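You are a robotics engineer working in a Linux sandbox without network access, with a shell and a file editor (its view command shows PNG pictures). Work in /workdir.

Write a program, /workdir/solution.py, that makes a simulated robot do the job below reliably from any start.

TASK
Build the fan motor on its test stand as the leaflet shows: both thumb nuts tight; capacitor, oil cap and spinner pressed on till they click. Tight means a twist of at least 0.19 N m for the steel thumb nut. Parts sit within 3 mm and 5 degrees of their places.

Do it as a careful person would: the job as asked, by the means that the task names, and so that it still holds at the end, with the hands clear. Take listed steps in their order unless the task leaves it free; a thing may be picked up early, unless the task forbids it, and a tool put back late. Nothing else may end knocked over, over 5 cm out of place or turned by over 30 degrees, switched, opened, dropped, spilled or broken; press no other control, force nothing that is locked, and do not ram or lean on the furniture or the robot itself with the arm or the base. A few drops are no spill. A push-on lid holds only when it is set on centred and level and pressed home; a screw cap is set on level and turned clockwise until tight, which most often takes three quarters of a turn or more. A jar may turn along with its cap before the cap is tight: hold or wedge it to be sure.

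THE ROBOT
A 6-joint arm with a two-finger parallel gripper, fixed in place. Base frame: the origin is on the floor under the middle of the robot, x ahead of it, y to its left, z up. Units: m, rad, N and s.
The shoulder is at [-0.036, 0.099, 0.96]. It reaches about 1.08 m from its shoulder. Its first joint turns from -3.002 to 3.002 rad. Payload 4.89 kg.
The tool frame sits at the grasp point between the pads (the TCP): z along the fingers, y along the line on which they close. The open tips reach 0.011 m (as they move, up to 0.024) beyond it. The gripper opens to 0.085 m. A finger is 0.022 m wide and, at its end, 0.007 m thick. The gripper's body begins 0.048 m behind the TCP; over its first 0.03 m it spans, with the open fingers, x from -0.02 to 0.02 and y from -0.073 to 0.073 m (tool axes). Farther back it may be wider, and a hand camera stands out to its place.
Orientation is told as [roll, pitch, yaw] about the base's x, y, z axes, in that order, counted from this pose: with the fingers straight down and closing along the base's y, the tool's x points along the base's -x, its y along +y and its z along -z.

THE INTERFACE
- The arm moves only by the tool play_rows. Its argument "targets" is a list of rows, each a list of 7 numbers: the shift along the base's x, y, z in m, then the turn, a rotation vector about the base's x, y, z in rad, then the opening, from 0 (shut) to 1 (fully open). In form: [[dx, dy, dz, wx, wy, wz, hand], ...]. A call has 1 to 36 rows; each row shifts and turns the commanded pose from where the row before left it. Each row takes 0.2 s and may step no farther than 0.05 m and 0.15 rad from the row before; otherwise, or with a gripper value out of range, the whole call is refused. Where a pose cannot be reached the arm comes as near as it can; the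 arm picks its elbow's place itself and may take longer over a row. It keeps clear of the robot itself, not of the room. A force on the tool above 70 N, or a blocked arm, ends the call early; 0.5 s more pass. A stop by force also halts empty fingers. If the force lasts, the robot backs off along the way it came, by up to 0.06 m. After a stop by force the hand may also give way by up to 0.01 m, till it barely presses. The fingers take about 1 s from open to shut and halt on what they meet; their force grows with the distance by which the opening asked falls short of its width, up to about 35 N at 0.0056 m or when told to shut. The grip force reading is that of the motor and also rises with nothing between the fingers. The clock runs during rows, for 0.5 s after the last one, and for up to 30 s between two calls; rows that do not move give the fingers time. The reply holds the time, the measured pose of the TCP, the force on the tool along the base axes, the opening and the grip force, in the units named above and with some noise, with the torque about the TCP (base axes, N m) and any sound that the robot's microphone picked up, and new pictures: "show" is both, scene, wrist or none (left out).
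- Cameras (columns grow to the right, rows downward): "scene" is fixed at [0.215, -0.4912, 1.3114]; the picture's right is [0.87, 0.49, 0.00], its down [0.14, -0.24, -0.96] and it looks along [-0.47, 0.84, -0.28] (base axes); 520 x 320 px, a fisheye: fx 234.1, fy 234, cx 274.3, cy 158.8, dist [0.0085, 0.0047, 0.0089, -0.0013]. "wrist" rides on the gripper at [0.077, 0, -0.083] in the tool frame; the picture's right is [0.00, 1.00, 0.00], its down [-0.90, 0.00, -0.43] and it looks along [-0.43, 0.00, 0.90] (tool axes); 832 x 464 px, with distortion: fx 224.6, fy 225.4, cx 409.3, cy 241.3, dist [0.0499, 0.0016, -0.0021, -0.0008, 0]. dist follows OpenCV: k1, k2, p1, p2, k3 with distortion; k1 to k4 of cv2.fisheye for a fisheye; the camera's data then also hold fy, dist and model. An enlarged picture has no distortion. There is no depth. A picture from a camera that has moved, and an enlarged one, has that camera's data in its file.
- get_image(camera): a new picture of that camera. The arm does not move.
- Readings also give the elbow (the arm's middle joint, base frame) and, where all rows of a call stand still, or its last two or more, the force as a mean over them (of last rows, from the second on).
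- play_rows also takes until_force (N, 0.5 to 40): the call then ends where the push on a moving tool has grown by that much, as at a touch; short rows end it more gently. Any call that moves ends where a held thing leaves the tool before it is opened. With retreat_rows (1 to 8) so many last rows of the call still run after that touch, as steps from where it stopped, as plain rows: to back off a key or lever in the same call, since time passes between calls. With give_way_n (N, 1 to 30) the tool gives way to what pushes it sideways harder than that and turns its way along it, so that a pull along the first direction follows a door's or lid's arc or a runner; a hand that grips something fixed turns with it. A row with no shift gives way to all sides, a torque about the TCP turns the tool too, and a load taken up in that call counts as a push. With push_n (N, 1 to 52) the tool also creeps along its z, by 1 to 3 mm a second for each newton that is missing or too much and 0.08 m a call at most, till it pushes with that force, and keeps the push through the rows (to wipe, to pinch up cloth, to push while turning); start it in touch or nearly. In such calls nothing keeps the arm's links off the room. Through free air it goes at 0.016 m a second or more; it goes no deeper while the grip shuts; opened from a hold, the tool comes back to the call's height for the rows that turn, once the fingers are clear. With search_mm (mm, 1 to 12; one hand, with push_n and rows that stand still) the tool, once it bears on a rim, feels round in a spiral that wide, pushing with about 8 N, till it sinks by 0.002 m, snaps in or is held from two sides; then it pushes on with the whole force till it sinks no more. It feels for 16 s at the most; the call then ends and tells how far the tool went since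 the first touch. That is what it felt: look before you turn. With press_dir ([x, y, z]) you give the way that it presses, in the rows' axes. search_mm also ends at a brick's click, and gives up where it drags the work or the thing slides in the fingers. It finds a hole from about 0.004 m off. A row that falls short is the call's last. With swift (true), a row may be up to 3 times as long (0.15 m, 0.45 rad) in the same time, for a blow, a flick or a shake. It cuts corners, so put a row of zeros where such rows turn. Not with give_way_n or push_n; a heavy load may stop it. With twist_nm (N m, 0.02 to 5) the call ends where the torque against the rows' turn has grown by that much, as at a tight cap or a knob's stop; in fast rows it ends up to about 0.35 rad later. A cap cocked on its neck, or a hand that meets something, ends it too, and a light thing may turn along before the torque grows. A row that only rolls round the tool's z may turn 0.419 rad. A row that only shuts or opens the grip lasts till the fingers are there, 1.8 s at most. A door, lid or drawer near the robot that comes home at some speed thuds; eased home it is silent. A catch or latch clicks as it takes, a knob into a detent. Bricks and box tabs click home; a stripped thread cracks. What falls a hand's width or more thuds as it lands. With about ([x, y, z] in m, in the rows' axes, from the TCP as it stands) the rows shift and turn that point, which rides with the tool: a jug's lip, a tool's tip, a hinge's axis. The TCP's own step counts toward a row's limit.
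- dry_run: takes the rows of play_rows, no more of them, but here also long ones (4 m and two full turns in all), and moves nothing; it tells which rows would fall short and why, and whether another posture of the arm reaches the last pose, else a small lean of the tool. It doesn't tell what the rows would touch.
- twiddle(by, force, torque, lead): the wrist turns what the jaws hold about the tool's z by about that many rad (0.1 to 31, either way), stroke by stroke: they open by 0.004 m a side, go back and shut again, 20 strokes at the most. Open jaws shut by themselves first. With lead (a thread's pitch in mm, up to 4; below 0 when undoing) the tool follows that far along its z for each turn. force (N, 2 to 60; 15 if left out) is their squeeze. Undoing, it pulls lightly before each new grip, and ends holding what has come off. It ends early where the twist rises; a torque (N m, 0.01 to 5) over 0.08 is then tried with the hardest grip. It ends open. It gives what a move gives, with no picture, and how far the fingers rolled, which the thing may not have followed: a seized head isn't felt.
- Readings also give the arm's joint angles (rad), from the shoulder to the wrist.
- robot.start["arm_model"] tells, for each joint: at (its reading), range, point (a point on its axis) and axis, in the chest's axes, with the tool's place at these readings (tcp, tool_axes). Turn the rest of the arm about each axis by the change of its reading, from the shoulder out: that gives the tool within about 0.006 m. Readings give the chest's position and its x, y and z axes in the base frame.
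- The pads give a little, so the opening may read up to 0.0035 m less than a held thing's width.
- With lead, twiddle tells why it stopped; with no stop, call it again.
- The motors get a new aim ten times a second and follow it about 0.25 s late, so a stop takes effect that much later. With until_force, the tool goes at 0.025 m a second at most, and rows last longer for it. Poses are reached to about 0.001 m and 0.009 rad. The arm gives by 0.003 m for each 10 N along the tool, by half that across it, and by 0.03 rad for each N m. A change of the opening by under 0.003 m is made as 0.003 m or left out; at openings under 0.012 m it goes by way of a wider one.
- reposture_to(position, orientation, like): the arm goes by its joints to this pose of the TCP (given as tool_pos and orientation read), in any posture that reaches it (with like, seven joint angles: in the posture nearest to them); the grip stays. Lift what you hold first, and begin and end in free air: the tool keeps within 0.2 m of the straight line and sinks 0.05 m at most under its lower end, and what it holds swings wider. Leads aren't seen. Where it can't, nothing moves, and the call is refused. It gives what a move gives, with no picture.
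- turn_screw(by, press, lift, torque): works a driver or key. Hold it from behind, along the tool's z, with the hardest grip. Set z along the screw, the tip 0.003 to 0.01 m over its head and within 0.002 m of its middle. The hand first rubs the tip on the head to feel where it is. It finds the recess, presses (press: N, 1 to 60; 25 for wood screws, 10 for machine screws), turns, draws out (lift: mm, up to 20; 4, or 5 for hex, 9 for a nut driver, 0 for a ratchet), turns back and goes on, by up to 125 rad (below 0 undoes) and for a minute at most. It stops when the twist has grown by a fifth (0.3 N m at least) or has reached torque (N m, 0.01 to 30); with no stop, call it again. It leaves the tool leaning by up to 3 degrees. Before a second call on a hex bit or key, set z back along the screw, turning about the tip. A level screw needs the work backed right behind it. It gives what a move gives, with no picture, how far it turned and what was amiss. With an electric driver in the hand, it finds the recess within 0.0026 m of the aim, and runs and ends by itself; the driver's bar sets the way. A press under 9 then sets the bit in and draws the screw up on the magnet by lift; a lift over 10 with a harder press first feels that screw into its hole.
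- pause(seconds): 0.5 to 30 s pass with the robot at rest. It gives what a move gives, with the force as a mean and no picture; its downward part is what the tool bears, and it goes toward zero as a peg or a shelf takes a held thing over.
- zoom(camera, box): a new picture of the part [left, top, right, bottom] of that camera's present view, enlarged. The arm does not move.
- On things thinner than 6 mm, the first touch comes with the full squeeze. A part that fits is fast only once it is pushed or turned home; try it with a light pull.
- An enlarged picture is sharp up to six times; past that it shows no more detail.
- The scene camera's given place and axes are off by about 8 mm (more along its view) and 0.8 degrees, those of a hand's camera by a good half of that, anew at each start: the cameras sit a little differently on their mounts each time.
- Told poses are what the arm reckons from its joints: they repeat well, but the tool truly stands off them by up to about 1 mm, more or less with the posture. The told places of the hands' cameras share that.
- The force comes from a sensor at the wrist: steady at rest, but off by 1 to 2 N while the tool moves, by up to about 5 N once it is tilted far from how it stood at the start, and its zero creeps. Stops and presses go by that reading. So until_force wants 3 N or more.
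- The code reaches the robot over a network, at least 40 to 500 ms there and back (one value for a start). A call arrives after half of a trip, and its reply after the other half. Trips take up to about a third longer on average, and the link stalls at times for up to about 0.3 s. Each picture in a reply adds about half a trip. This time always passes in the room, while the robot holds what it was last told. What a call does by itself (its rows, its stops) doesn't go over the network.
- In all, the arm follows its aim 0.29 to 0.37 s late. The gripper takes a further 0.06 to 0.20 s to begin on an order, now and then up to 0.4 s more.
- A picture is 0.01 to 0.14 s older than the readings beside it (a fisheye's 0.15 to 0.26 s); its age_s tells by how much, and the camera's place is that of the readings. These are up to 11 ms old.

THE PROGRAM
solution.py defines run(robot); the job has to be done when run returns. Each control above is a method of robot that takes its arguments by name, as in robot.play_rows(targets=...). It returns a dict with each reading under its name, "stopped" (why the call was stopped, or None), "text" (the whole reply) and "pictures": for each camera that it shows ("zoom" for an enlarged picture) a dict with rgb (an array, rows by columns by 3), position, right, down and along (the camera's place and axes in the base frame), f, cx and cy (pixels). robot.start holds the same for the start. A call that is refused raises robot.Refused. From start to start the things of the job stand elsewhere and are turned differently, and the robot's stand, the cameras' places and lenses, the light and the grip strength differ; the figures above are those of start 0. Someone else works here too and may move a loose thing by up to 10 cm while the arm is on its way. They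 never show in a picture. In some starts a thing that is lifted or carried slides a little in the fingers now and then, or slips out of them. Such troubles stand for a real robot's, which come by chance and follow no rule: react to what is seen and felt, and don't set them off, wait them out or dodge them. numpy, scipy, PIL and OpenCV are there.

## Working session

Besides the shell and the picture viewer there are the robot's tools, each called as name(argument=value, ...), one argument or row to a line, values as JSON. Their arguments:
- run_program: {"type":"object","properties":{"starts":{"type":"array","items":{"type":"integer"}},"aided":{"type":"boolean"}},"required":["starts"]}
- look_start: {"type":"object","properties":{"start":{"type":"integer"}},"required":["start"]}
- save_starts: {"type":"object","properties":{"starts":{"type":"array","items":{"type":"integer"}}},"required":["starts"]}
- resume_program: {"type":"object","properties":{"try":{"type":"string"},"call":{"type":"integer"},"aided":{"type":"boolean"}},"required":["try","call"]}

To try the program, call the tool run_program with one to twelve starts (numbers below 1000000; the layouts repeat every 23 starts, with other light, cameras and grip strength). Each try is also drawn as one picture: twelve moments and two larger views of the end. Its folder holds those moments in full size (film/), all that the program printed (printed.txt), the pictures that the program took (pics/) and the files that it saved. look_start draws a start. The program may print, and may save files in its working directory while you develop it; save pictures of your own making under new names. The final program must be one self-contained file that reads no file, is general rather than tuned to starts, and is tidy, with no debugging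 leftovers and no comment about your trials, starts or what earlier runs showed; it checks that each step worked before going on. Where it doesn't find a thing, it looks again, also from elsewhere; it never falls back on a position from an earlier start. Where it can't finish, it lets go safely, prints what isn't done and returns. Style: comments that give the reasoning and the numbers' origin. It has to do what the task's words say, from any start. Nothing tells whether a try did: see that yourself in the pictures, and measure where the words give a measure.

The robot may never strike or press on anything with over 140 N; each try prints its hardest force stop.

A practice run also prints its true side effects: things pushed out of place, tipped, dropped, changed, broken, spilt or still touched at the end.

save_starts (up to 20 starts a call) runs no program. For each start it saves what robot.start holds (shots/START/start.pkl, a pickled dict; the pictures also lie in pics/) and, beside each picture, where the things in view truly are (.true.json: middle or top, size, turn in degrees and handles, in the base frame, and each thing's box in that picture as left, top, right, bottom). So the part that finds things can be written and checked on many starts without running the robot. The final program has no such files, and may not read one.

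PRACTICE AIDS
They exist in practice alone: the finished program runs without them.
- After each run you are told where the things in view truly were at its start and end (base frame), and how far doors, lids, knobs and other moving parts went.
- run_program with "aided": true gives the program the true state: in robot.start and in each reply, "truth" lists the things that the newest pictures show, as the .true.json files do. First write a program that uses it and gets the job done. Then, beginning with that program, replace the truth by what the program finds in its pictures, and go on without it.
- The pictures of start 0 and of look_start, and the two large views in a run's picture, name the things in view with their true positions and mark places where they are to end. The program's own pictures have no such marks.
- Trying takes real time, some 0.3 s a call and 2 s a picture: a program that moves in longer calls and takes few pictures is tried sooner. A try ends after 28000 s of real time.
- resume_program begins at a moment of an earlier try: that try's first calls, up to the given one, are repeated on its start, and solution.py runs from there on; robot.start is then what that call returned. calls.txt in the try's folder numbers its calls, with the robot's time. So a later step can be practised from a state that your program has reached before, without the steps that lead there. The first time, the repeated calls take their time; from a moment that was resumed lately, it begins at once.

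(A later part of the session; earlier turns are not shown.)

run_program(
  starts=[1048,1049,1050,1051,1052,1053,1054,1055,1056,1057,1058,1059],
)

```text
start 1048: the program ran to its end; ended at 1899 s after 1008 calls; force stops 0; side effects: none; picture: runs/047_start1048/film.png
truly, at the start (base frame, m): motor test stand middle [0.592, 0.511, 0.812], turned -146.0 degrees; rubber mount middle [0.331, 0.507, 0.776], turned -158.0 degrees; rubber mount middle [0.354, 0.477, 0.776], turned 119.0 degrees; red rear bracket middle [0.418, 0.54, 0.782], turned 11.0 degrees; sleeve bearing middle [0.392, 0.81, 0.768], turned -44.0 degrees; felt ring middle [0.272, 0.682, 0.778], turned -45.0 degrees; sleeve bearing middle [0.523, 0.617, 0.767], turned -15.0 degrees; felt ring middle [0.314, 0.64, 0.778], turned -45.0 degrees; wound stator middle [0.449, 0.647, 0.785], turned -45.0 degrees; cage rotor middle [0.747, 0.428, 0.829], turned -146.0 degrees; yellow spacer middle [0.636, 0.412, 0.765], turned -15.0 degrees; silver front bracket middle [0.346, 0.721, 0.782], turned -45.0 degrees; teal fan blade middle [0.841, 0.253, 0.783], turned 142.0 degrees; steel thumb nut middle [0.589, 0.308, 0.778], turned -122.0 degrees; steel thumb nut middle [0.703, 0.222, 0.778], turned -116.0 degrees; black oil cap middle [0.662, 0.152, 0.777], turned 179.0 degrees
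truly, at the end (base frame, m): motor test stand middle [0.593, 0.511, 0.812], turned -146.0 degrees; rubber mount middle [0.563, 0.491, 0.781], turned 161.0 degrees; red rear bracket middle [0.593, 0.511, 0.8], turned 34.0 degrees; wound stator middle [0.593, 0.51, 0.821], turned -146.0 degrees; silver front bracket middle [0.593, 0.51, 0.843], turned -146.0 degrees; teal fan blade middle [0.593, 0.511, 0.885], turned -146.0 degrees; steel thumb nut middle [0.622, 0.531, 0.86], turned -132.0 degrees; black oil cap middle [0.593, 0.51, 0.859], turned -146.0 degrees; cream spinner middle [0.593, 0.511, 0.911], turned -9.0 degrees; blue run capacitor middle [0.517, 0.508, 0.794], turned -128.0 degrees; stator board middle [0.36, 0.644, 0.769], turned -45.0 degrees; rotor board middle [0.722, 0.276, 0.775], turned -43.0 degrees
capacitor fitted
rubber mount fitted
rubber mount fitted
red bracket fitted
bearing fitted
felt ring: it does not come free; trying again
felt ring fitted
stator fitted
rotor fitted
spacer fitted
silver bracket fitted
the thumb nut bears a twist of 0.22 N m
the thumb nut bears a twist of 0.26 N m
thumb nut fitted
the thumb nut bears a twist of 0.26 N m
the thumb nut bears a twist of 0.24 N m
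thumb nut fitted
bearing fitted
felt ring fitted
oil cap fitted
fan blade fitted
spinner fitted

start 1049: the program ran to its end; ended at 1930 s after 1033 calls; force stops 0; side effects: none; picture: runs/047_start1049/film.png
truly, at the start (base frame, m): motor test stand middle [0.605, 0.546, 0.812], turned -133.0 degrees; rubber mount middle [0.262, 0.672, 0.776], turned -45.0 degrees; rubber mount middle [0.307, 0.641, 0.776], turned -57.0 degrees; red rear bracket middle [0.434, 0.632, 0.787], turned 104.0 degrees; sleeve bearing middle [0.327, 0.582, 0.776], turned -116.0 degrees; felt ring middle [0.308, 0.718, 0.778], turned -45.0 degrees; sleeve bearing middle [0.419, 0.55, 0.776], turned -25.0 degrees; felt ring middle [0.35, 0.675, 0.778], turned -45.0 degrees; wound stator middle [0.506, 0.711, 0.785], turned 114.0 degrees; cage rotor middle [0.721, 0.555, 0.777], turned -156.0 degrees; silver front bracket middle [0.382, 0.757, 0.782], turned -45.0 degrees; teal fan blade middle [0.883, 0.351, 0.783], turned 48.0 degrees; steel thumb nut middle [0.558, 0.367, 0.769], turned -148.0 degrees; steel thumb nut middle [0.668, 0.256, 0.778], turned 119.0 degrees; black oil cap middle [0.811, 0.194, 0.775], turned -92.0 degrees; cream spinner middle [0.781, 0.312, 0.779], turned -142.0 degrees
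truly, at the end (base frame, m): motor test stand middle [0.605, 0.546, 0.812], turned -133.0 degrees; rubber mount middle [0.58, 0.52, 0.781], turned -177.0 degrees; red rear bracket middle [0.605, 0.547, 0.8], turned 47.0 degrees; wound stator middle [0.605, 0.546, 0.821], turned 47.0 degrees; silver front bracket middle [0.605, 0.546, 0.843], turned 46.0 degrees; teal fan blade middle [0.605, 0.547, 0.886], turned 47.0 degrees; steel thumb nut middle [0.629, 0.572, 0.86], turned -160.0 degrees; black oil cap middle [0.605, 0.546, 0.859], turned 23.0 degrees; cream spinner middle [0.605, 0.546, 0.911], turned -172.0 degrees; blue run capacitor middle [0.532, 0.527, 0.794], turned 32.0 degrees; stator board middle [0.396, 0.679, 0.769], turned -45.0 degrees; rotor board middle [0.765, 0.334, 0.775], turned -46.0 degrees
capacitor fitted
rubber mount fitted
rubber mount fitted
red bracket fitted
bearing fitted
felt ring fitted
stator fitted
rotor fitted
spacer fitted
silver bracket: it slipped out of the fingers; trying again
silver bracket fitted
the thumb nut bears a twist of 0.29 N m
the thumb nut bears a twist of 0.29 N m
thumb nut fitted
thumb nut: it slipped out of the fingers; trying again
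the thumb nut bears a twist of 0.24 N m
the thumb nut bears a twist of 0.23 N m
thumb nut fitted
bearing fitted
felt ring fitted
oil cap fitted
fan blade fitted
spinner fitted

start 1050: the program ran to its end; ended at 1827 s after 949 calls; force stops 0; side effects: none; picture: runs/047_start1050/film.png
truly, at the start (base frame, m): motor test stand middle [0.542, 0.621, 0.812], turned -139.0 degrees; rubber mount middle [0.482, 0.709, 0.767], turned 149.0 degrees; rubber mount middle [0.402, 0.757, 0.776], turned -96.0 degrees; red rear bracket middle [0.258, 0.717, 0.783], turned 175.0 degrees; felt ring middle [0.272, 0.824, 0.778], turned -45.0 degrees; sleeve bearing middle [0.385, 0.801, 0.776], turned 87.0 degrees; felt ring middle [0.315, 0.781, 0.778], turned -45.0 degrees; wound stator middle [0.454, 0.853, 0.785], turned -37.0 degrees; cage rotor middle [0.648, 0.555, 0.82], turned -18.0 degrees; yellow spacer middle [0.707, 0.635, 0.765], turned 178.0 degrees; silver front bracket middle [0.325, 0.884, 0.779], turned 146.0 degrees; teal fan blade middle [0.817, 0.484, 0.783], turned 46.0 degrees; steel thumb nut middle [0.632, 0.477, 0.778], turned -77.0 degrees; steel thumb nut middle [0.752, 0.322, 0.778], turned -156.0 degrees; black oil cap middle [0.738, 0.401, 0.777], turned -113.0 degrees; cream spinner middle [0.699, 0.31, 0.779], turned -42.0 degrees
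truly, at the end (base frame, m): motor test stand middle [0.542, 0.621, 0.812], turned -139.0 degrees; rubber mount middle [0.514, 0.598, 0.781], turned 77.0 degrees; red rear bracket middle [0.542, 0.621, 0.8], turned 41.0 degrees; wound stator middle [0.542, 0.621, 0.821], turned -139.0 degrees; silver front bracket middle [0.541, 0.621, 0.843], turned 41.0 degrees; teal fan blade middle [0.541, 0.621, 0.886], turned 131.0 degrees; steel thumb nut middle [0.569, 0.645, 0.86], turned -111.0 degrees; black oil cap middle [0.541, 0.621, 0.859], turned -93.0 degrees; cream spinner middle [0.541, 0.621, 0.911], turned -60.0 degrees; blue run capacitor middle [0.467, 0.609, 0.794], turned 156.0 degrees; rotor board middle [0.721, 0.431, 0.775], turned -45.0 degrees
capacitor fitted
rubber mount fitted
rubber mount fitted
red bracket fitted
bearing fitted
felt ring fitted
stator fitted
rotor fitted
spacer fitted
silver bracket fitted
the thumb nut bears a twist of 0.35 N m
the thumb nut bears a twist of 0.35 N m
thumb nut fitted
the thumb nut bears a twist of 0.42 N m
the thumb nut bears a twist of 0.39 N m
thumb nut fitted
bearing fitted
felt ring fitted
oil cap fitted
fan blade fitted
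spinner fitted

start 1051: the program ran to its end; ended at 2410 s after 1296 calls; force stops 0; side effects: none; picture: runs/047_start1051/film.png
truly, at the start (base frame, m): motor test stand middle [0.532, 0.729, 0.812], turned 47.0 degrees; rubber mount middle [0.469, 0.866, 0.768], turned 134.0 degrees; red rear bracket middle [0.343, 0.753, 0.788], turned -45.0 degrees; felt ring middle [0.237, 0.859, 0.778], turned -45.0 degrees; felt ring middle [0.279, 0.817, 0.778], turned -45.0 degrees; wound stator middle [0.394, 0.824, 0.785], turned 29.0 degrees; cage rotor middle [0.753, 0.712, 0.777], turned 136.0 degrees; yellow spacer middle [0.622, 0.572, 0.774], turned 122.0 degrees; silver front bracket middle [0.311, 0.898, 0.782], turned -45.0 degrees; teal fan blade middle [0.775, 0.53, 0.783], turned -135.0 degrees; steel thumb nut middle [0.489, 0.508, 0.769], turned 78.0 degrees; steel thumb nut middle [0.726, 0.377, 0.778], turned -65.0 degrees; black oil cap middle [0.616, 0.405, 0.777], turned 145.0 degrees; cream spinner middle [0.696, 0.436, 0.779], turned 29.0 degrees; blue run capacitor middle [0.417, 0.961, 0.773], turned 42.0 degrees
truly, at the end (base frame, m): motor test stand middle [0.533, 0.729, 0.812], turned 47.0 degrees; rubber mount middle [0.507, 0.702, 0.781], turned -141.0 degrees; red rear bracket middle [0.532, 0.729, 0.8], turned 46.0 degrees; wound stator middle [0.532, 0.729, 0.821], turned 46.0 degrees; silver front bracket middle [0.533, 0.728, 0.843], turned -133.0 degrees; teal fan blade middle [0.532, 0.728, 0.885], turned -134.0 degrees; steel thumb nut middle [0.557, 0.755, 0.86], turned 56.0 degrees; steel thumb nut middle [0.508, 0.703, 0.86], turned -77.0 degrees; black oil cap middle [0.533, 0.728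, 0.859], turned 149.0 degrees; cream spinner middle [0.533, 0.728, 0.911], turned 35.0 degrees; blue run capacitor middle [0.606, 0.748, 0.794], turned 170.0 degrees; rotor board middle [0.698, 0.478, 0.775], turned -41.0 degrees
truly, parts that move: test block lid turns from 0 (shut) to 100 (open) degrees: -0 at the start, -0 to -0 on the way, -0 at the end
capacitor fitted
rubber mount fitted
rubber mount fitted
red bracket: it slipped out of the fingers; trying again
red bracket fitted
bearing: it slipped out of the fingers; trying again
bearing: it slipped out of the fingers; trying again
bearing fitted
felt ring fitted
stator fitted
rotor fitted
spacer fitted
silver bracket fitted
the thumb nut bears a twist of 0.41 N m
the thumb nut bears a twist of 0.36 N m
thumb nut fitted
thumb nut: it slipped out of the fingers; trying again
the thumb nut bears a twist of 0.25 N m
the thumb nut bears a twist of 0.30 N m
thumb nut fitted
bearing fitted
felt ring fitted
oil cap fitted
fan blade fitted
spinner fitted

start 1052: the program ran to its end; ended at 2039 s after 947 calls; force stops 0; side effects: none; picture: runs/047_start1052/film.png
truly, at the start (base frame, m): motor test stand middle [0.54, 0.557, 0.812], turned 180.0 degrees; rubber mount middle [0.191, 0.672, 0.776], turned -45.0 degrees; rubber mount middle [0.198, 0.616, 0.768], turned 136.0 degrees; red rear bracket middle [0.322, 0.613, 0.788], turned -47.0 degrees; sleeve bearing middle [0.384, 0.75, 0.776], turned -120.0 degrees; felt ring middle [0.237, 0.718, 0.778], turned -45.0 degrees; sleeve bearing middle [0.417, 0.492, 0.767], turned -120.0 degrees; felt ring middle [0.279, 0.675, 0.778], turned -45.0 degrees; wound stator middle [0.415, 0.661, 0.785], turned 26.0 degrees; cage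 rotor middle [0.669, 0.481, 0.833], turned 141.0 degrees; yellow spacer middle [0.625, 0.439, 0.774], turned 26.0 degrees; silver front bracket middle [0.311, 0.757, 0.782], turned -45.0 degrees; teal fan blade middle [0.791, 0.396, 0.783], turned -73.0 degrees; steel thumb nut middle [0.495, 0.32, 0.77], turned 37.0 degrees; steel thumb nut middle [0.743, 0.194, 0.77], turned 37.0 degrees; black oil cap middle [0.673, 0.245, 0.777], turned -105.0 degrees
truly, at the end (base frame, m): motor test stand middle [0.54, 0.557, 0.812], turned 180.0 degrees; red rear bracket middle [0.54, 0.558, 0.8], turned 180.0 degrees; wound stator middle [0.541, 0.557, 0.821], turned 0.0 degrees; cage rotor middle [0.54, 0.558, 0.85], turned -123.0 degrees; silver front bracket middle [0.54, 0.558, 0.843], turned 180.0 degrees; teal fan blade middle [0.54, 0.558, 0.885], turned -90.0 degrees; steel thumb nut middle [0.576, 0.557, 0.86], turned 32.0 degrees; black oil cap middle [0.54, 0.558, 0.859], turned -85.0 degrees; cream spinner middle [0.54, 0.558, 0.911], turned -74.0 degrees; blue run capacitor middle [0.476, 0.597, 0.794], turned 143.0 degrees; stator board middle [0.325, 0.679, 0.769], turned -45.0 degrees; rotor board middle [0.686, 0.325, 0.775], turned -45.0 degrees
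capacitor: it slipped out of the fingers; trying again
capacitor fitted
rubber mount fitted
rubber mount fitted
red bracket fitted
bearing fitted
felt ring fitted
stator fitted
rotor fitted
spacer fitted
silver bracket fitted
the thumb nut bears a twist of 0.23 N m
the thumb nut bears a twist of 0.31 N m
thumb nut fitted
the thumb nut bears a twist of 0.28 N m
the thumb nut bears a twist of 0.27 N m
thumb nut fitted
bearing fitted
felt ring fitted
oil cap fitted
fan blade fitted
spinner fitted

start 1053: the program ran to its end; ended at 1996 s after 913 calls; force stops 0; side effects: none; picture: runs/047_start1053/film.png
truly, at the start (base frame, m): motor test stand middle [0.527, 0.653, 0.812], turned -75.0 degrees; rubber mount middle [0.162, 0.756, 0.776], turned -152.0 degrees; rubber mount middle [0.198, 0.735, 0.776], turned -45.0 degrees; red rear bracket middle [0.308, 0.718, 0.788], turned -45.0 degrees; sleeve bearing middle [0.335, 0.636, 0.767], turned -165.0 degrees; felt ring middle [0.202, 0.824, 0.778], turned -45.0 degrees; sleeve bearing middle [0.297, 0.61, 0.767], turned 164.0 degrees; felt ring middle [0.244, 0.781, 0.778], turned -45.0 degrees; wound stator middle [0.42, 0.841, 0.784], turned 125.0 degrees; cage rotor middle [0.64, 0.548, 0.832], turned -45.0 degrees; yellow spacer middle [0.614, 0.491, 0.774], turned 62.0 degrees; silver front bracket middle [0.276, 0.863, 0.782], turned -45.0 degrees; teal fan blade middle [0.749, 0.363, 0.783], turned -146.0 degrees; steel thumb nut middle [0.542, 0.44, 0.778], turned -114.0 degrees; steel thumb nut middle [0.809, 0.476, 0.77], turned 111.0 degrees; black oil cap middle [0.58, 0.302, 0.775], turned -159.0 degrees
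truly, at the end (base frame, m): motor test stand middle [0.527, 0.653, 0.812], turned -74.0 degrees; red rear bracket middle [0.527, 0.653, 0.8], turned -75.0 degrees; wound stator middle [0.527, 0.653, 0.821], turned 105.0 degrees; cage rotor middle [0.527, 0.653, 0.85], turned -37.0 degrees; silver front bracket middle [0.527, 0.653, 0.843], turned -74.0 degrees; teal fan blade middle [0.527, 0.653, 0.885], turned -74.0 degrees; steel thumb nut middle [0.517, 0.687, 0.86], turned -78.0 degrees; black oil cap middle [0.527, 0.653, 0.859], turned -129.0 degrees; cream spinner middle [0.527, 0.653, 0.911], turned 152.0 degrees; blue run capacitor middle [0.505, 0.58, 0.794], turned -47.0 degrees; rotor board middle [0.651, 0.431, 0.775], turned -45.0 degrees
capacitor fitted
rubber mount fitted
rubber mount fitted
red bracket fitted
bearing fitted
felt ring fitted
stator fitted
rotor fitted
spacer fitted
silver bracket fitted
the thumb nut bears a twist of 0.30 N m
the thumb nut bears a twist of 0.29 N m
thumb nut fitted
the thumb nut bears a twist of 0.30 N m
the thumb nut bears a twist of 0.32 N m
thumb nut fitted
bearing fitted
felt ring fitted
oil cap fitted
fan blade fitted
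spinner fitted

start 1054: the program ran to its end; ended at 2216 s after 1048 calls; force stops 0; side effects: none; picture: runs/047_start1054/film.png
truly, at the start (base frame, m): motor test stand middle [0.584, 0.667, 0.812], turned 53.0 degrees; rubber mount middle [0.228, 0.76, 0.776], turned -60.0 degrees; red rear bracket middle [0.462, 0.734, 0.781], turned -18.0 degrees; sleeve bearing middle [0.552, 0.786, 0.767], turned 1.0 degrees; felt ring middle [0.272, 0.824, 0.778], turned -45.0 degrees; sleeve bearing middle [0.394, 0.63, 0.767], turned -170.0 degrees; felt ring middle [0.314, 0.781, 0.778], turned -45.0 degrees; wound stator middle [0.384, 0.825, 0.785], turned 149.0 degrees; cage rotor middle [0.655, 0.517, 0.829], turned -159.0 degrees; silver front bracket middle [0.396, 0.947, 0.773], turned 126.0 degrees; teal fan blade middle [0.858, 0.44, 0.783], turned -14.0 degrees; steel thumb nut middle [0.543, 0.483, 0.769], turned 121.0 degrees; steel thumb nut middle [0.655, 0.396, 0.778], turned 124.0 degrees; black oil cap middle [0.673, 0.329, 0.777], turned -46.0 degrees; cream spinner middle [0.831, 0.276, 0.771], turned 73.0 degrees; blue run capacitor middle [0.492, 0.858, 0.773], turned 107.0 degrees
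truly, at the end (base frame, m): motor test stand middle [0.584, 0.667, 0.812], turned 53.0 degrees; rubber mount middle [0.562, 0.638, 0.781], turned -108.0 degrees; red rear bracket middle [0.584, 0.667, 0.8], turned 53.0 degrees; wound stator middle [0.584, 0.667, 0.821], turned 53.0 degrees; cage rotor middle [0.584, 0.667, 0.85], turned -152.0 degrees; silver front bracket middle [0.584, 0.666, 0.843], turned -127.0 degrees; teal fan blade middle [0.584, 0.667, 0.885], turned -36.0 degrees; steel thumb nut middle [0.606, 0.696, 0.86], turned 119.0 degrees; black oil cap middle [0.584, 0.666, 0.859], turned -20.0 degrees; cream spinner middle [0.584, 0.667, 0.911], turned 0.0 degrees; rotor board middle [0.721, 0.423, 0.775], turned -46.0 degrees
capacitor: it cannot be made out between the fingers; trying again
capacitor fitted
rubber mount fitted
rubber mount fitted
red bracket: it slipped out of the fingers; trying again
red bracket fitted
bearing fitted
felt ring fitted
stator fitted
rotor fitted
spacer fitted
the silver bracket is not where it was; trying again
silver bracket fitted
the thumb nut bears a twist of 0.37 N m
the thumb nut bears a twist of 0.36 N m
thumb nut fitted
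the thumb nut bears a twist of 0.32 N m
the thumb nut bears a twist of 0.32 N m
thumb nut fitted
bearing fitted
felt ring fitted
oil cap fitted
fan blade fitted
spinner fitted

start 1055: the program ran to its end; ended at 2748 s after 1304 calls; force stops 0; side effects: none; picture: runs/047_start1055/film.png
truly, at the start (base frame, m): motor test stand middle [0.481, 0.626, 0.812], turned -138.0 degrees; rubber mount middle [0.118, 0.74, 0.776], turned -45.0 degrees; rubber mount middle [0.285, 0.695, 0.776], turned -47.0 degrees; red rear bracket middle [0.327, 0.641, 0.779], turned 55.0 degrees; sleeve bearing middle [0.214, 0.69, 0.776], turned -128.0 degrees; felt ring middle [0.164, 0.786, 0.778], turned -45.0 degrees; felt ring middle [0.207, 0.744, 0.778], turned -45.0 degrees; wound stator middle [0.341, 0.752, 0.785], turned -45.0 degrees; cage rotor middle [0.484, 0.563, 0.778], turned -132.0 degrees; yellow spacer middle [0.575, 0.447, 0.774], turned 83.0 degrees; silver front bracket middle [0.238, 0.825, 0.782], turned -45.0 degrees; teal fan blade middle [0.748, 0.349, 0.783], turned -17.0 degrees; steel thumb nut middle [0.441, 0.454, 0.769], turned -162.0 degrees; steel thumb nut middle [0.542, 0.332, 0.778], turned 155.0 degrees; black oil cap middle [0.563, 0.287, 0.777], turned -43.0 degrees; cream spinner middle [0.565, 0.381, 0.779], turned 100.0 degrees
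truly, at the end (base frame, m): motor test stand middle [0.481, 0.626, 0.812], turned -138.0 degrees; rubber mount middle [0.454, 0.603, 0.781], turned -31.0 degrees; red rear bracket middle [0.481, 0.626, 0.8], turned 42.0 degrees; wound stator middle [0.481, 0.626, 0.821], turned -139.0 degrees; cage rotor middle [0.481, 0.626, 0.85], turned 121.0 degrees; silver front bracket middle [0.481, 0.627, 0.843], turned -139.0 degrees; teal fan blade middle [0.481, 0.626, 0.885], turned 43.0 degrees; steel thumb nut middle [0.508, 0.65, 0.86], turned 172.0 degrees; black oil cap middle [0.481, 0.627, 0.859], turned -13.0 degrees; cream spinner middle [0.481, 0.626, 0.911], turned 121.0 degrees; blue run capacitor middle [0.407, 0.614, 0.794], turned 112.0 degrees; rotor board middle [0.606, 0.383, 0.775], turned -43.0 degrees; stator board middle [0.252, 0.748, 0.769], turned -45.0 degrees
the capacitor is not where it was; trying again
capacitor: it cannot be made out between the fingers; trying again
capacitor: it slipped out of the fingers; trying again
capacitor fitted
rubber mount fitted
rubber mount fitted
red bracket fitted
bearing fitted
felt ring fitted
stator fitted
rotor: it slipped out of the fingers; trying again
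rotor fitted
spacer fitted
silver bracket fitted
the thumb nut bears a twist of 0.24 N m
the thumb nut bears a twist of 0.25 N m
thumb nut fitted
the thumb nut bears a twist of 0.22 N m
the thumb nut bears a twist of 0.25 N m
thumb nut fitted
bearing fitted
felt ring: it slipped out of the fingers; trying again
felt ring fitted
oil cap fitted
fan blade fitted
spinner fitted

start 1056: the program ran to its end; ended at 2018 s after 1003 calls; force stops 0; side effects: none; picture: runs/047_start1056/film.png
truly, at the start (base frame, m): motor test stand middle [0.551, 0.609, 0.812], turned -115.0 degrees; rubber mount middle [0.221, 0.787, 0.776], turned -48.0 degrees; rubber mount middle [0.313, 0.738, 0.776], turned -120.0 degrees; red rear bracket middle [0.401, 0.683, 0.784], turned 129.0 degrees; sleeve bearing middle [0.377, 0.777, 0.776], turned 27.0 degrees; felt ring middle [0.269, 0.83, 0.778], turned -48.0 degrees; sleeve bearing middle [0.349, 0.816, 0.776], turned -92.0 degrees; felt ring middle [0.31, 0.786, 0.778], turned -48.0 degrees; wound stator middle [0.479, 0.763, 0.785], turned 67.0 degrees; cage rotor middle [0.612, 0.619, 0.778], turned 45.0 degrees; yellow spacer middle [0.744, 0.588, 0.774], turned -176.0 degrees; silver front bracket middle [0.369, 0.865, 0.782], turned -48.0 degrees; teal fan blade middle [0.867, 0.404, 0.783], turned -20.0 degrees; steel thumb nut middle [0.609, 0.484, 0.778], turned -105.0 degrees; steel thumb nut middle [0.721, 0.498, 0.778], turned 42.0 degrees; black oil cap middle [0.669, 0.281, 0.775], turned -147.0 degrees
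truly, at the end (base frame, m): motor test stand middle [0.551, 0.609, 0.812], turned -115.0 degrees; rubber mount middle [0.536, 0.577, 0.781], turned 141.0 degrees; red rear bracket middle [0.551, 0.609, 0.8], turned 65.0 degrees; wound stator middle [0.551, 0.609, 0.821], turned 65.0 degrees; silver front bracket middle [0.551, 0.608, 0.843], turned -115.0 degrees; teal fan blade middle [0.551, 0.608, 0.885], turned -25.0 degrees; steel thumb nut middle [0.567, 0.641, 0.86], turned -104.0 degrees; steel thumb nut middle [0.536, 0.576, 0.86], turned -37.0 degrees; black oil cap middle [0.551, 0.608, 0.859], turned -160.0 degrees; cream spinner middle [0.551, 0.608, 0.911], turned 45.0 degrees; blue run capacitor middle [0.488, 0.568, 0.794], turned -74.0 degrees; rotor board middle [0.722, 0.431, 0.775], turned -45.0 degrees
capacitor fitted
the rubber mount is not where it was; trying again
rubber mount fitted
rubber mount fitted
red bracket fitted
bearing fitted
felt ring fitted
stator fitted
rotor fitted
spacer fitted
silver bracket fitted
the thumb nut bears a twist of 0.43 N m
the thumb nut bears a twist of 0.41 N m
thumb nut fitted
the thumb nut bears a twist of 0.28 N m
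the thumb nut bears a twist of 0.27 N m
thumb nut fitted
bearing fitted
felt ring fitted
oil cap fitted
fan blade fitted
spinner fitted

start 1057: the program ran to its end; ended at 1891 s after 940 calls; force stops 0; side effects: none; picture: runs/047_start1057/film.png
truly, at the start (base frame, m): motor test stand middle [0.499, 0.602, 0.812], turned 33.0 degrees; rubber mount middle [0.2, 0.631, 0.776], turned 6.0 degrees; rubber mount middle [0.179, 0.68, 0.776], turned 136.0 degrees; red rear bracket middle [0.339, 0.665, 0.786], turned 158.0 degrees; sleeve bearing middle [0.23, 0.779, 0.776], turned 60.0 degrees; felt ring middle [0.202, 0.753, 0.778], turned -45.0 degrees; sleeve bearing middle [0.239, 0.656, 0.776], turned 82.0 degrees; felt ring middle [0.244, 0.711, 0.778], turned -45.0 degrees; wound stator middle [0.411, 0.715, 0.785], turned 121.0 degrees; cage rotor middle [0.687, 0.51, 0.829], turned -35.0 degrees; yellow spacer middle [0.554, 0.489, 0.765], turned 132.0 degrees; silver front bracket middle [0.276, 0.792, 0.782], turned -45.0 degrees; teal fan blade middle [0.813, 0.403, 0.782], turned -7.0 degrees; steel thumb nut middle [0.506, 0.302, 0.77], turned -39.0 degrees; steel thumb nut middle [0.661, 0.276, 0.778], turned -75.0 degrees; black oil cap middle [0.582, 0.334, 0.777], turned 166.0 degrees
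truly, at the end (base frame, m): motor test stand middle [0.498, 0.602, 0.812], turned 33.0 degrees; rubber mount middle [0.468, 0.583, 0.781], turned -29.0 degrees; red rear bracket middle [0.499, 0.602, 0.8], turned -148.0 degrees; wound stator middle [0.499, 0.602, 0.821], turned 32.0 degrees; cage rotor middle [0.499, 0.603, 0.85], turned -14.0 degrees; silver front bracket middle [0.499, 0.602, 0.843], turned -148.0 degrees; teal fan blade middle [0.499, 0.603, 0.885], turned 32.0 degrees; steel thumb nut middle [0.529, 0.622, 0.86], turned 0.0 degrees; black oil cap middle [0.499, 0.602, 0.859], turned -159.0 degrees; cream spinner middle [0.499, 0.603, 0.911], turned 161.0 degrees; blue run capacitor middle [0.574, 0.603, 0.794], turned -67.0 degrees; rotor board middle [0.651, 0.361, 0.775], turned -45.0 degrees; stator board middle [0.29, 0.714, 0.769], turned -45.0 degrees
the capacitor is not where it was; trying again
capacitor fitted
rubber mount fitted
rubber mount fitted
red bracket fitted
bearing fitted
felt ring fitted
stator fitted
rotor fitted
spacer fitted
silver bracket fitted
the thumb nut bears a twist of 0.23 N m
the thumb nut bears a twist of 0.23 N m
thumb nut fitted
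the thumb nut bears a twist of 0.32 N m
the thumb nut bears a twist of 0.35 N m
thumb nut fitted
bearing fitted
felt ring fitted
oil cap fitted
fan blade fitted
spinner fitted

start 1058: the program ran to its end; ended at 1764 s after 897 calls; force stops 0; side effects: none; picture: runs/047_start1058/film.png
truly, at the start (base frame, m): motor test stand middle [0.527, 0.601, 0.812], turned -145.0 degrees; rubber mount middle [0.34, 0.737, 0.776], turned 136.0 degrees; rubber mount middle [0.421, 0.739, 0.776], turned -68.0 degrees; red rear bracket middle [0.449, 0.682, 0.777], turned 49.0 degrees; sleeve bearing middle [0.375, 0.724, 0.776], turned 66.0 degrees; felt ring middle [0.272, 0.819, 0.778], turned -40.0 degrees; sleeve bearing middle [0.395, 0.766, 0.776], turned 77.0 degrees; felt ring middle [0.318, 0.78, 0.778], turned -40.0 degrees; wound stator middle [0.451, 0.798, 0.785], turned -40.0 degrees; cage rotor middle [0.689, 0.514, 0.833], turned 150.0 degrees; yellow spacer middle [0.666, 0.636, 0.765], turned -127.0 degrees; silver front bracket middle [0.343, 0.863, 0.782], turned -40.0 degrees; teal fan blade middle [0.818, 0.371, 0.783], turned 90.0 degrees; steel thumb nut middle [0.582, 0.378, 0.778], turned -174.0 degrees; steel thumb nut middle [0.649, 0.478, 0.778], turned -42.0 degrees; black oil cap middle [0.665, 0.294, 0.777], turned 104.0 degrees
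truly, at the end (base frame, m): motor test stand middle [0.527, 0.601, 0.812], turned -145.0 degrees; rubber mount middle [0.497, 0.581, 0.781], turned -58.0 degrees; red rear bracket middle [0.527, 0.602, 0.8], turned 35.0 degrees; wound stator middle [0.527, 0.602, 0.821], turned -145.0 degrees; cage rotor middle [0.526, 0.602, 0.85], turned 153.0 degrees; silver front bracket middle [0.527, 0.601, 0.843], turned -146.0 degrees; teal fan blade middle [0.526, 0.602, 0.886], turned 125.0 degrees; steel thumb nut middle [0.556, 0.622, 0.86], turned 162.0 degrees; black oil cap middle [0.527, 0.601, 0.859], turned 140.0 degrees; cream spinner middle [0.526, 0.602, 0.911], turned -133.0 degrees; blue run capacitor middle [0.451, 0.598, 0.794], turned -159.0 degrees
capacitor fitted
rubber mount fitted
rubber mount fitted
red bracket fitted
bearing fitted
felt ring fitted
stator fitted
rotor fitted
spacer fitted
silver bracket fitted
the thumb nut bears a twist of 0.30 N m
the thumb nut bears a twist of 0.31 N m
thumb nut fitted
the thumb nut bears a twist of 0.33 N m
the thumb nut bears a twist of 0.30 N m
thumb nut fitted
bearing fitted
felt ring fitted
oil cap fitted
fan blade fitted
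spinner fitted

start 1059: the program ran to its end; ended at 1983 s after 973 calls; force stops 0; side effects: none; picture: runs/047_start1059/film.png
truly, at the start (base frame, m): motor test stand middle [0.58, 0.591, 0.812], turned -48.0 degrees; rubber mount middle [0.391, 0.839, 0.776], turned 106.0 degrees; rubber mount middle [0.233, 0.719, 0.776], turned -141.0 degrees; red rear bracket middle [0.421, 0.647, 0.786], turned 115.0 degrees; sleeve bearing middle [0.31, 0.606, 0.776], turned -36.0 degrees; felt ring middle [0.272, 0.753, 0.778], turned -45.0 degrees; sleeve bearing middle [0.354, 0.58, 0.776], turned -45.0 degrees; felt ring middle [0.315, 0.711, 0.778], turned -45.0 degrees; wound stator middle [0.449, 0.718, 0.785], turned -45.0 degrees; cage rotor middle [0.708, 0.605, 0.777], turned 151.0 degrees; yellow spacer middle [0.651, 0.501, 0.765], turned 58.0 degrees; silver front bracket middle [0.346, 0.792, 0.782], turned -45.0 degrees; teal fan blade middle [0.842, 0.289, 0.782], turned 115.0 degrees; steel thumb nut middle [0.586, 0.396, 0.778], turned -90.0 degrees; steel thumb nut middle [0.762, 0.405, 0.778], turned -114.0 degrees; black oil cap middle [0.62, 0.301, 0.777], turned -23.0 degrees
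truly, at the end (base frame, m): motor test stand middle [0.58, 0.591, 0.812], turned -48.0 degrees; red rear bracket middle [0.58, 0.592, 0.8], turned -48.0 degrees; wound stator middle [0.58, 0.591, 0.821], turned 131.0 degrees; cage rotor middle [0.58, 0.592, 0.85], turned 143.0 degrees; silver front bracket middle [0.581, 0.591, 0.843], turned 132.0 degrees; teal fan blade middle [0.58, 0.592, 0.885], turned -139.0 degrees; steel thumb nut middle [0.604, 0.564, 0.86], turned -178.0 degrees; steel thumb nut middle [0.556, 0.618, 0.86], turned 143.0 degrees; black oil cap middle [0.581, 0.591, 0.859], turned 70.0 degrees; cream spinner middle [0.58, 0.592, 0.911], turned 54.0 degrees; blue run capacitor middle [0.593, 0.517, 0.794], turned -44.0 degrees; rotor board middle [0.724, 0.36, 0.775], turned -45.0 degrees; stator board middle [0.361, 0.714, 0.769], turned -45.0 degrees
capacitor fitted
rubber mount fitted
the rubber mount is not where it was; trying again
rubber mount fitted
red bracket fitted
bearing fitted
felt ring fitted
stator fitted
rotor fitted
spacer fitted
silver bracket fitted
the thumb nut bears a twist of 0.24 N m
the thumb nut bears a twist of 0.27 N m
thumb nut fitted
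the thumb nut bears a twist of 0.23 N m
the thumb nut bears a twist of 0.33 N m
thumb nut fitted
bearing fitted
felt ring fitted
oil cap fitted
fan blade fitted
spinner fitted
```

```bash
cd /workdir && export OMP_NUM_THREADS=1 && cat dev/t77.py && python3 dev/t77.py 047; cat runs/047_*/printed.txt | grep "trying again" | sort | uniq -c; cmp solution.py runs/047_start1059/solution.py && echo same
```

```text
import glob,cv2,numpy as np,json,sys
tiles=[]
for d in sorted(glob.glob('/workdir/runs/%s_*'%sys.argv[1])):
    fs=sorted(glob.glob(d+'/pics/*_zoom.png'),key=lambda f:int(f.split('/')[-1].split('_')[0]))
    J=[json.load(open(f[:-4]+'.json')) for f in fs]
    A=sum(np.eye(3)-np.outer(j['along'],j['along']) for j in J[-2:]); p=np.linalg.solve(A,sum((np.eye(3)-np.outer(j['along'],j['along']))@j['position'] for j in J[-2:]))
    got=[]
    for f,j in list(zip(fs,J))[::-1]:
        v=p-j['position']
        if np.linalg.norm(np.cross(v,j['along']))<.03 and np.linalg.norm(v)>.22:
            im=cv2.imread(f); h,w=im.shape[:2]; c=im[h//3:2*h//3,w//2-h//4:w//2+h//4].astype(int)
            if ((c[...,1]>c[...,2]*1.4)&(c[...,1]>60)).mean()<.02: got.append(im)
        if len(got)==2: break
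    for im in got:
        h,w=im.shape[:2]; im=cv2.resize(im[:,w//2-int(h*.6):w//2+int(h*.6)],(312,260),interpolation=cv2.INTER_AREA)
        im=np.uint8(255*(im/255.)**.7); cv2.putText(im,d[-4:],(4,18),0,.6,(0,255,255),2); tiles.append(im)
tiles+=[0*tiles[0]]*(-len(tiles)%6)
cv2.imwrite('/tmp/m.png',np.vstack([np.hstack(tiles[i:i+6]) for i in range(0,len(tiles),6)]))
      2 bearing: it slipped out of the fingers; trying again
      2 capacitor: it cannot be made out between the fingers; trying again
      2 capacitor: it slipped out of the fingers; trying again
      1 felt ring: it does not come free; trying again
      1 felt ring: it slipped out of the fingers; trying again
      2 red bracket: it slipped out of the fingers; trying again
      1 rotor: it slipped out of the fingers; trying again
      1 silver bracket: it slipped out of the fingers; trying again
      2 the capacitor is not where it was; trying again
      2 the rubber mount is not where it was; trying again
      1 the silver bracket is not where it was; trying again
      2 thumb nut: it slipped out of the fingers; trying again
same
```

View /tmp/m.png

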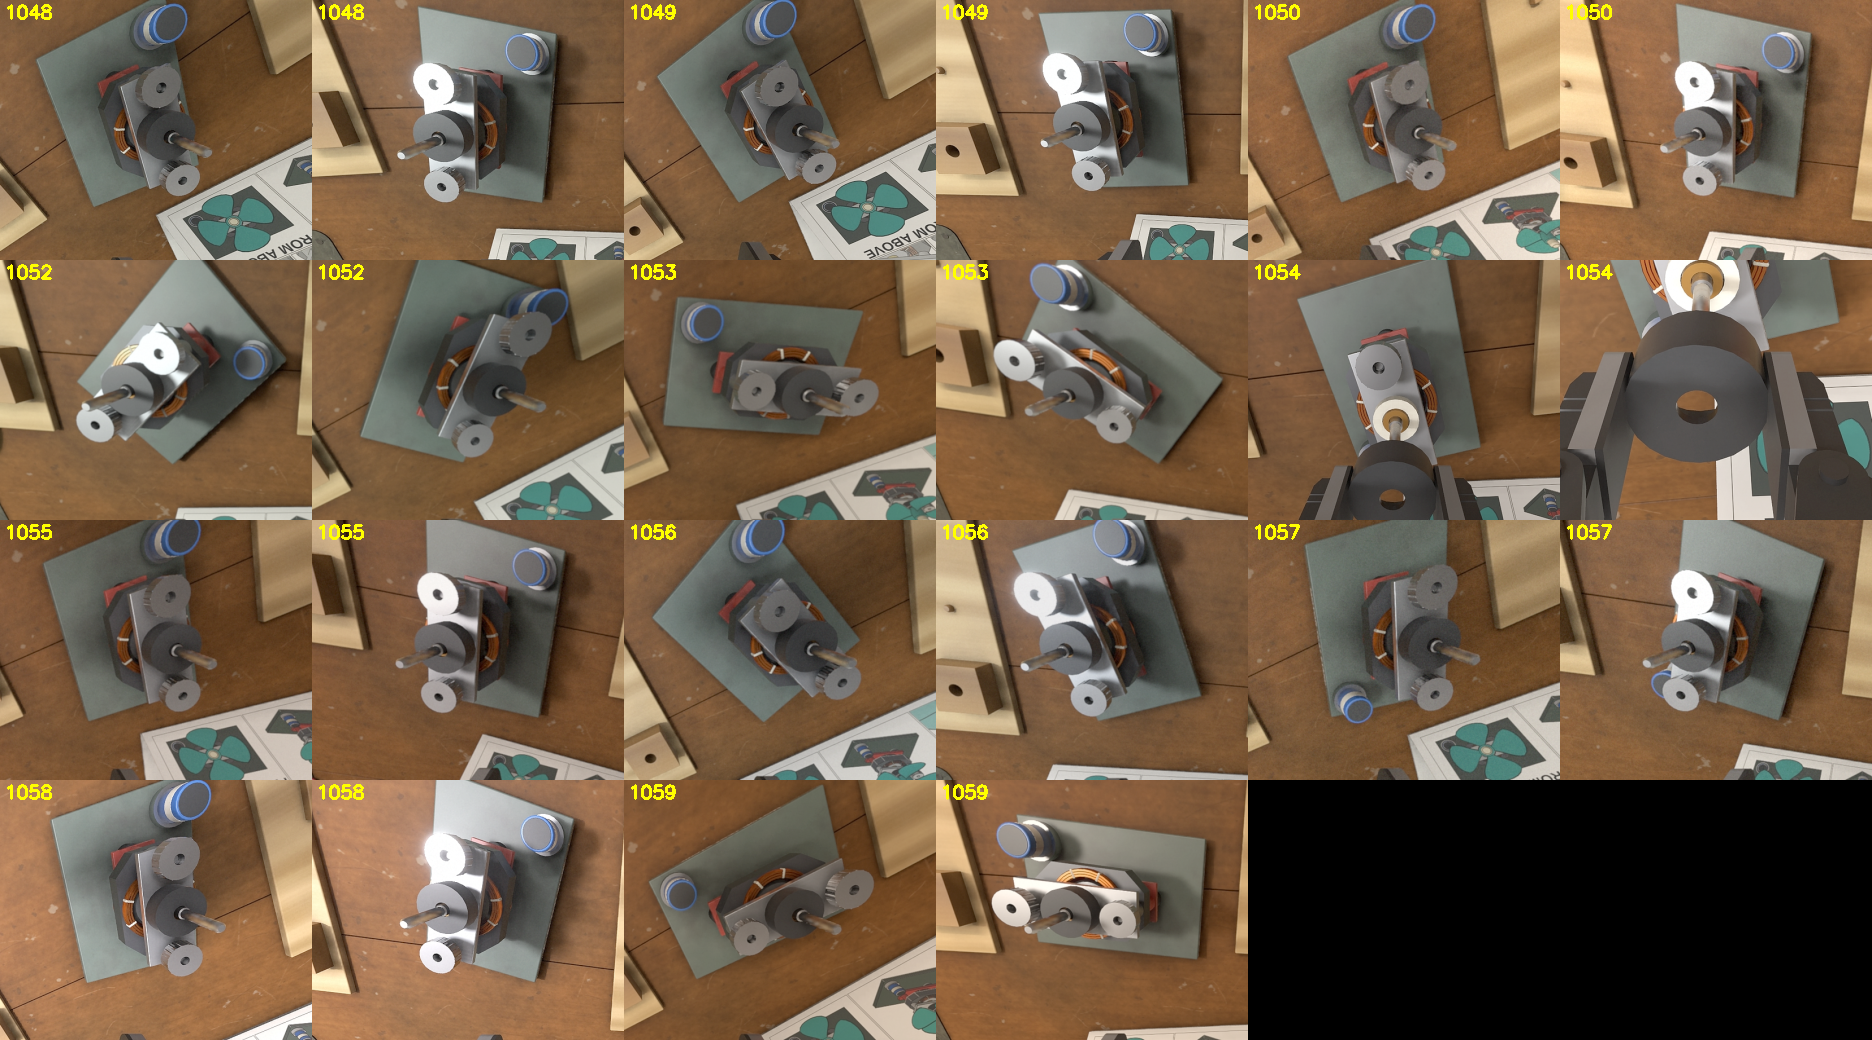

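View /workdir/runs/047_start1051/film.png

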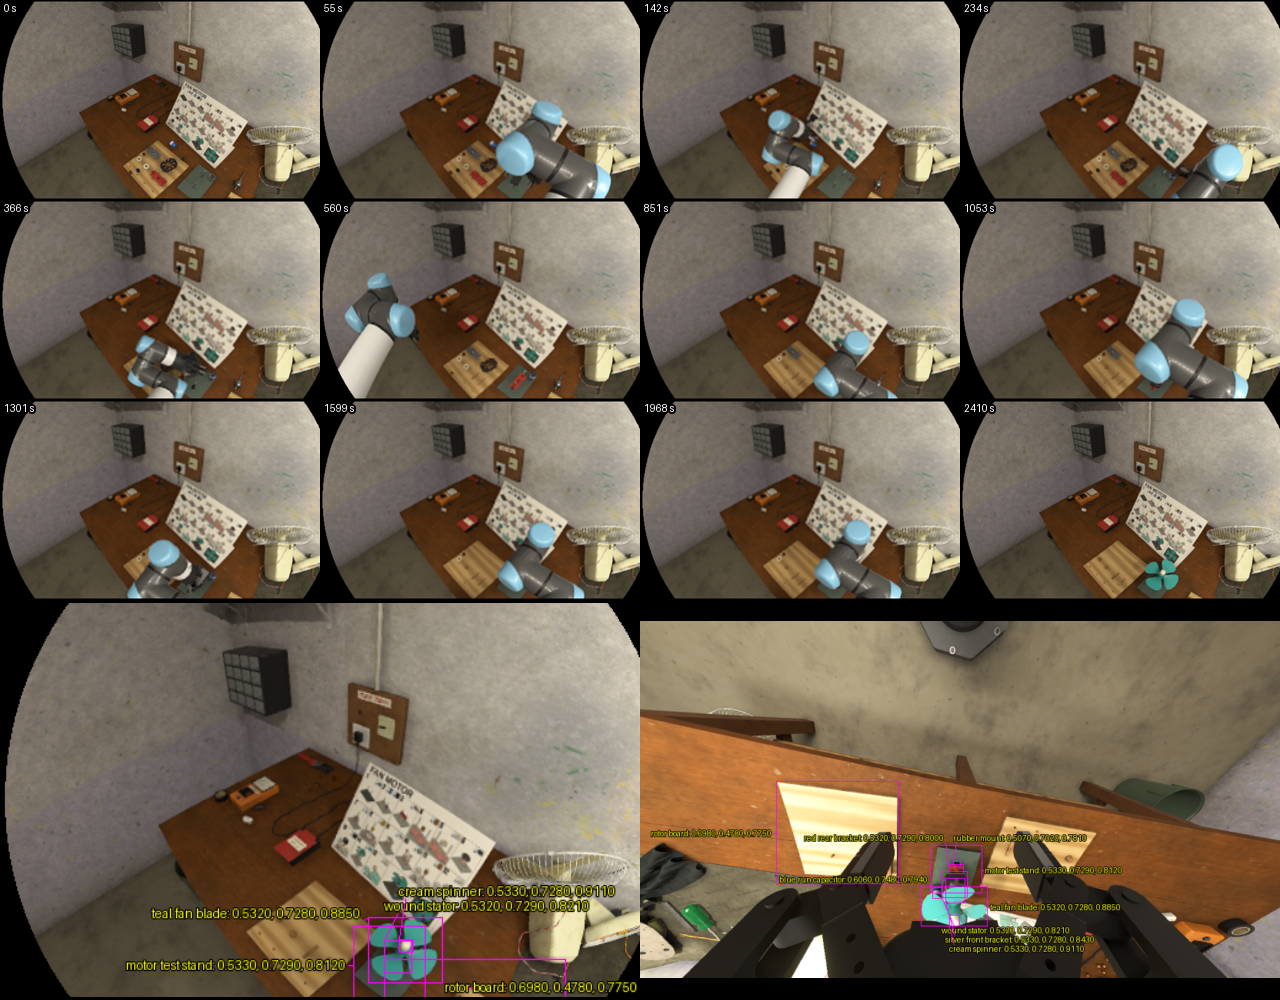

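View /workdir/runs/047_start1054/film.png

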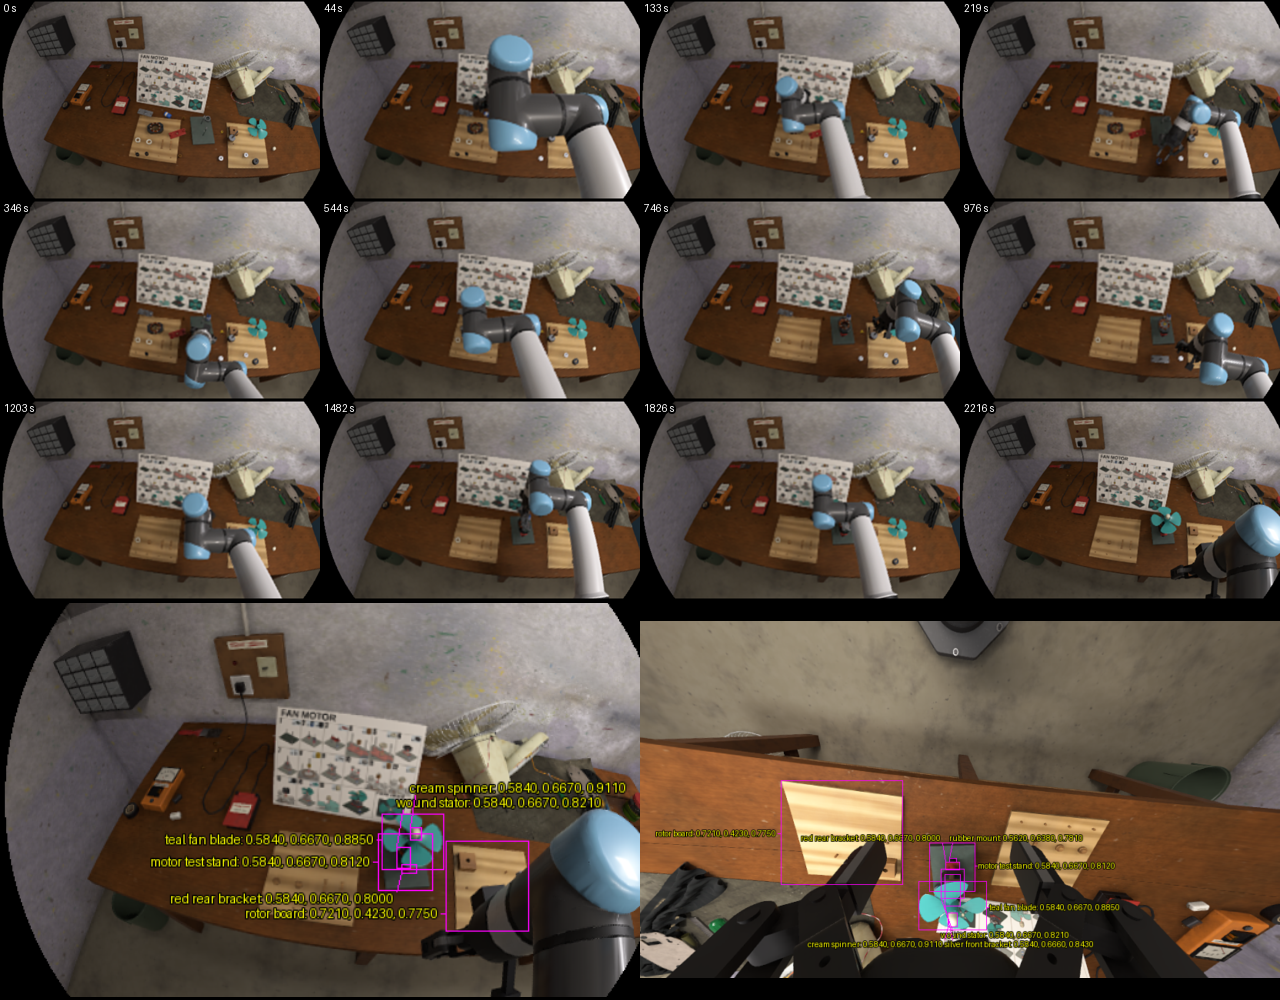

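```bash
cd /workdir && export OMP_NUM_THREADS=1 && python3 - <<'E'
import glob,cv2,numpy as np
tiles=[]
for d in ('runs/047_start1051','runs/047_start1054'):
    fs=sorted(glob.glob(d+'/pics/*_zoom.png'),key=lambda f:int(f.split('/')[-1].split('_')[0]))[-24:]
    for f in fs:
        im=cv2.imread(f); h,w=im.shape[:2]; im=cv2.resize(im[:,max(w//2-int(h*.6),0):w//2+int(h*.6)],(234,195),interpolation=cv2.INTER_AREA)
        im=np.uint8(255*(im/255.)**.7); cv2.putText(im,d[-4:]+' '+f.split('/')[-1].split('_')[0],(4,16),0,.5,(0,255,255),2); tiles.append(im)
cv2.imwrite('/tmp/m2.png',np.vstack([np.hstack(tiles[i:i+8]) for i in range(0,len(tiles),8)]))
E
```

```text
(no output)
```

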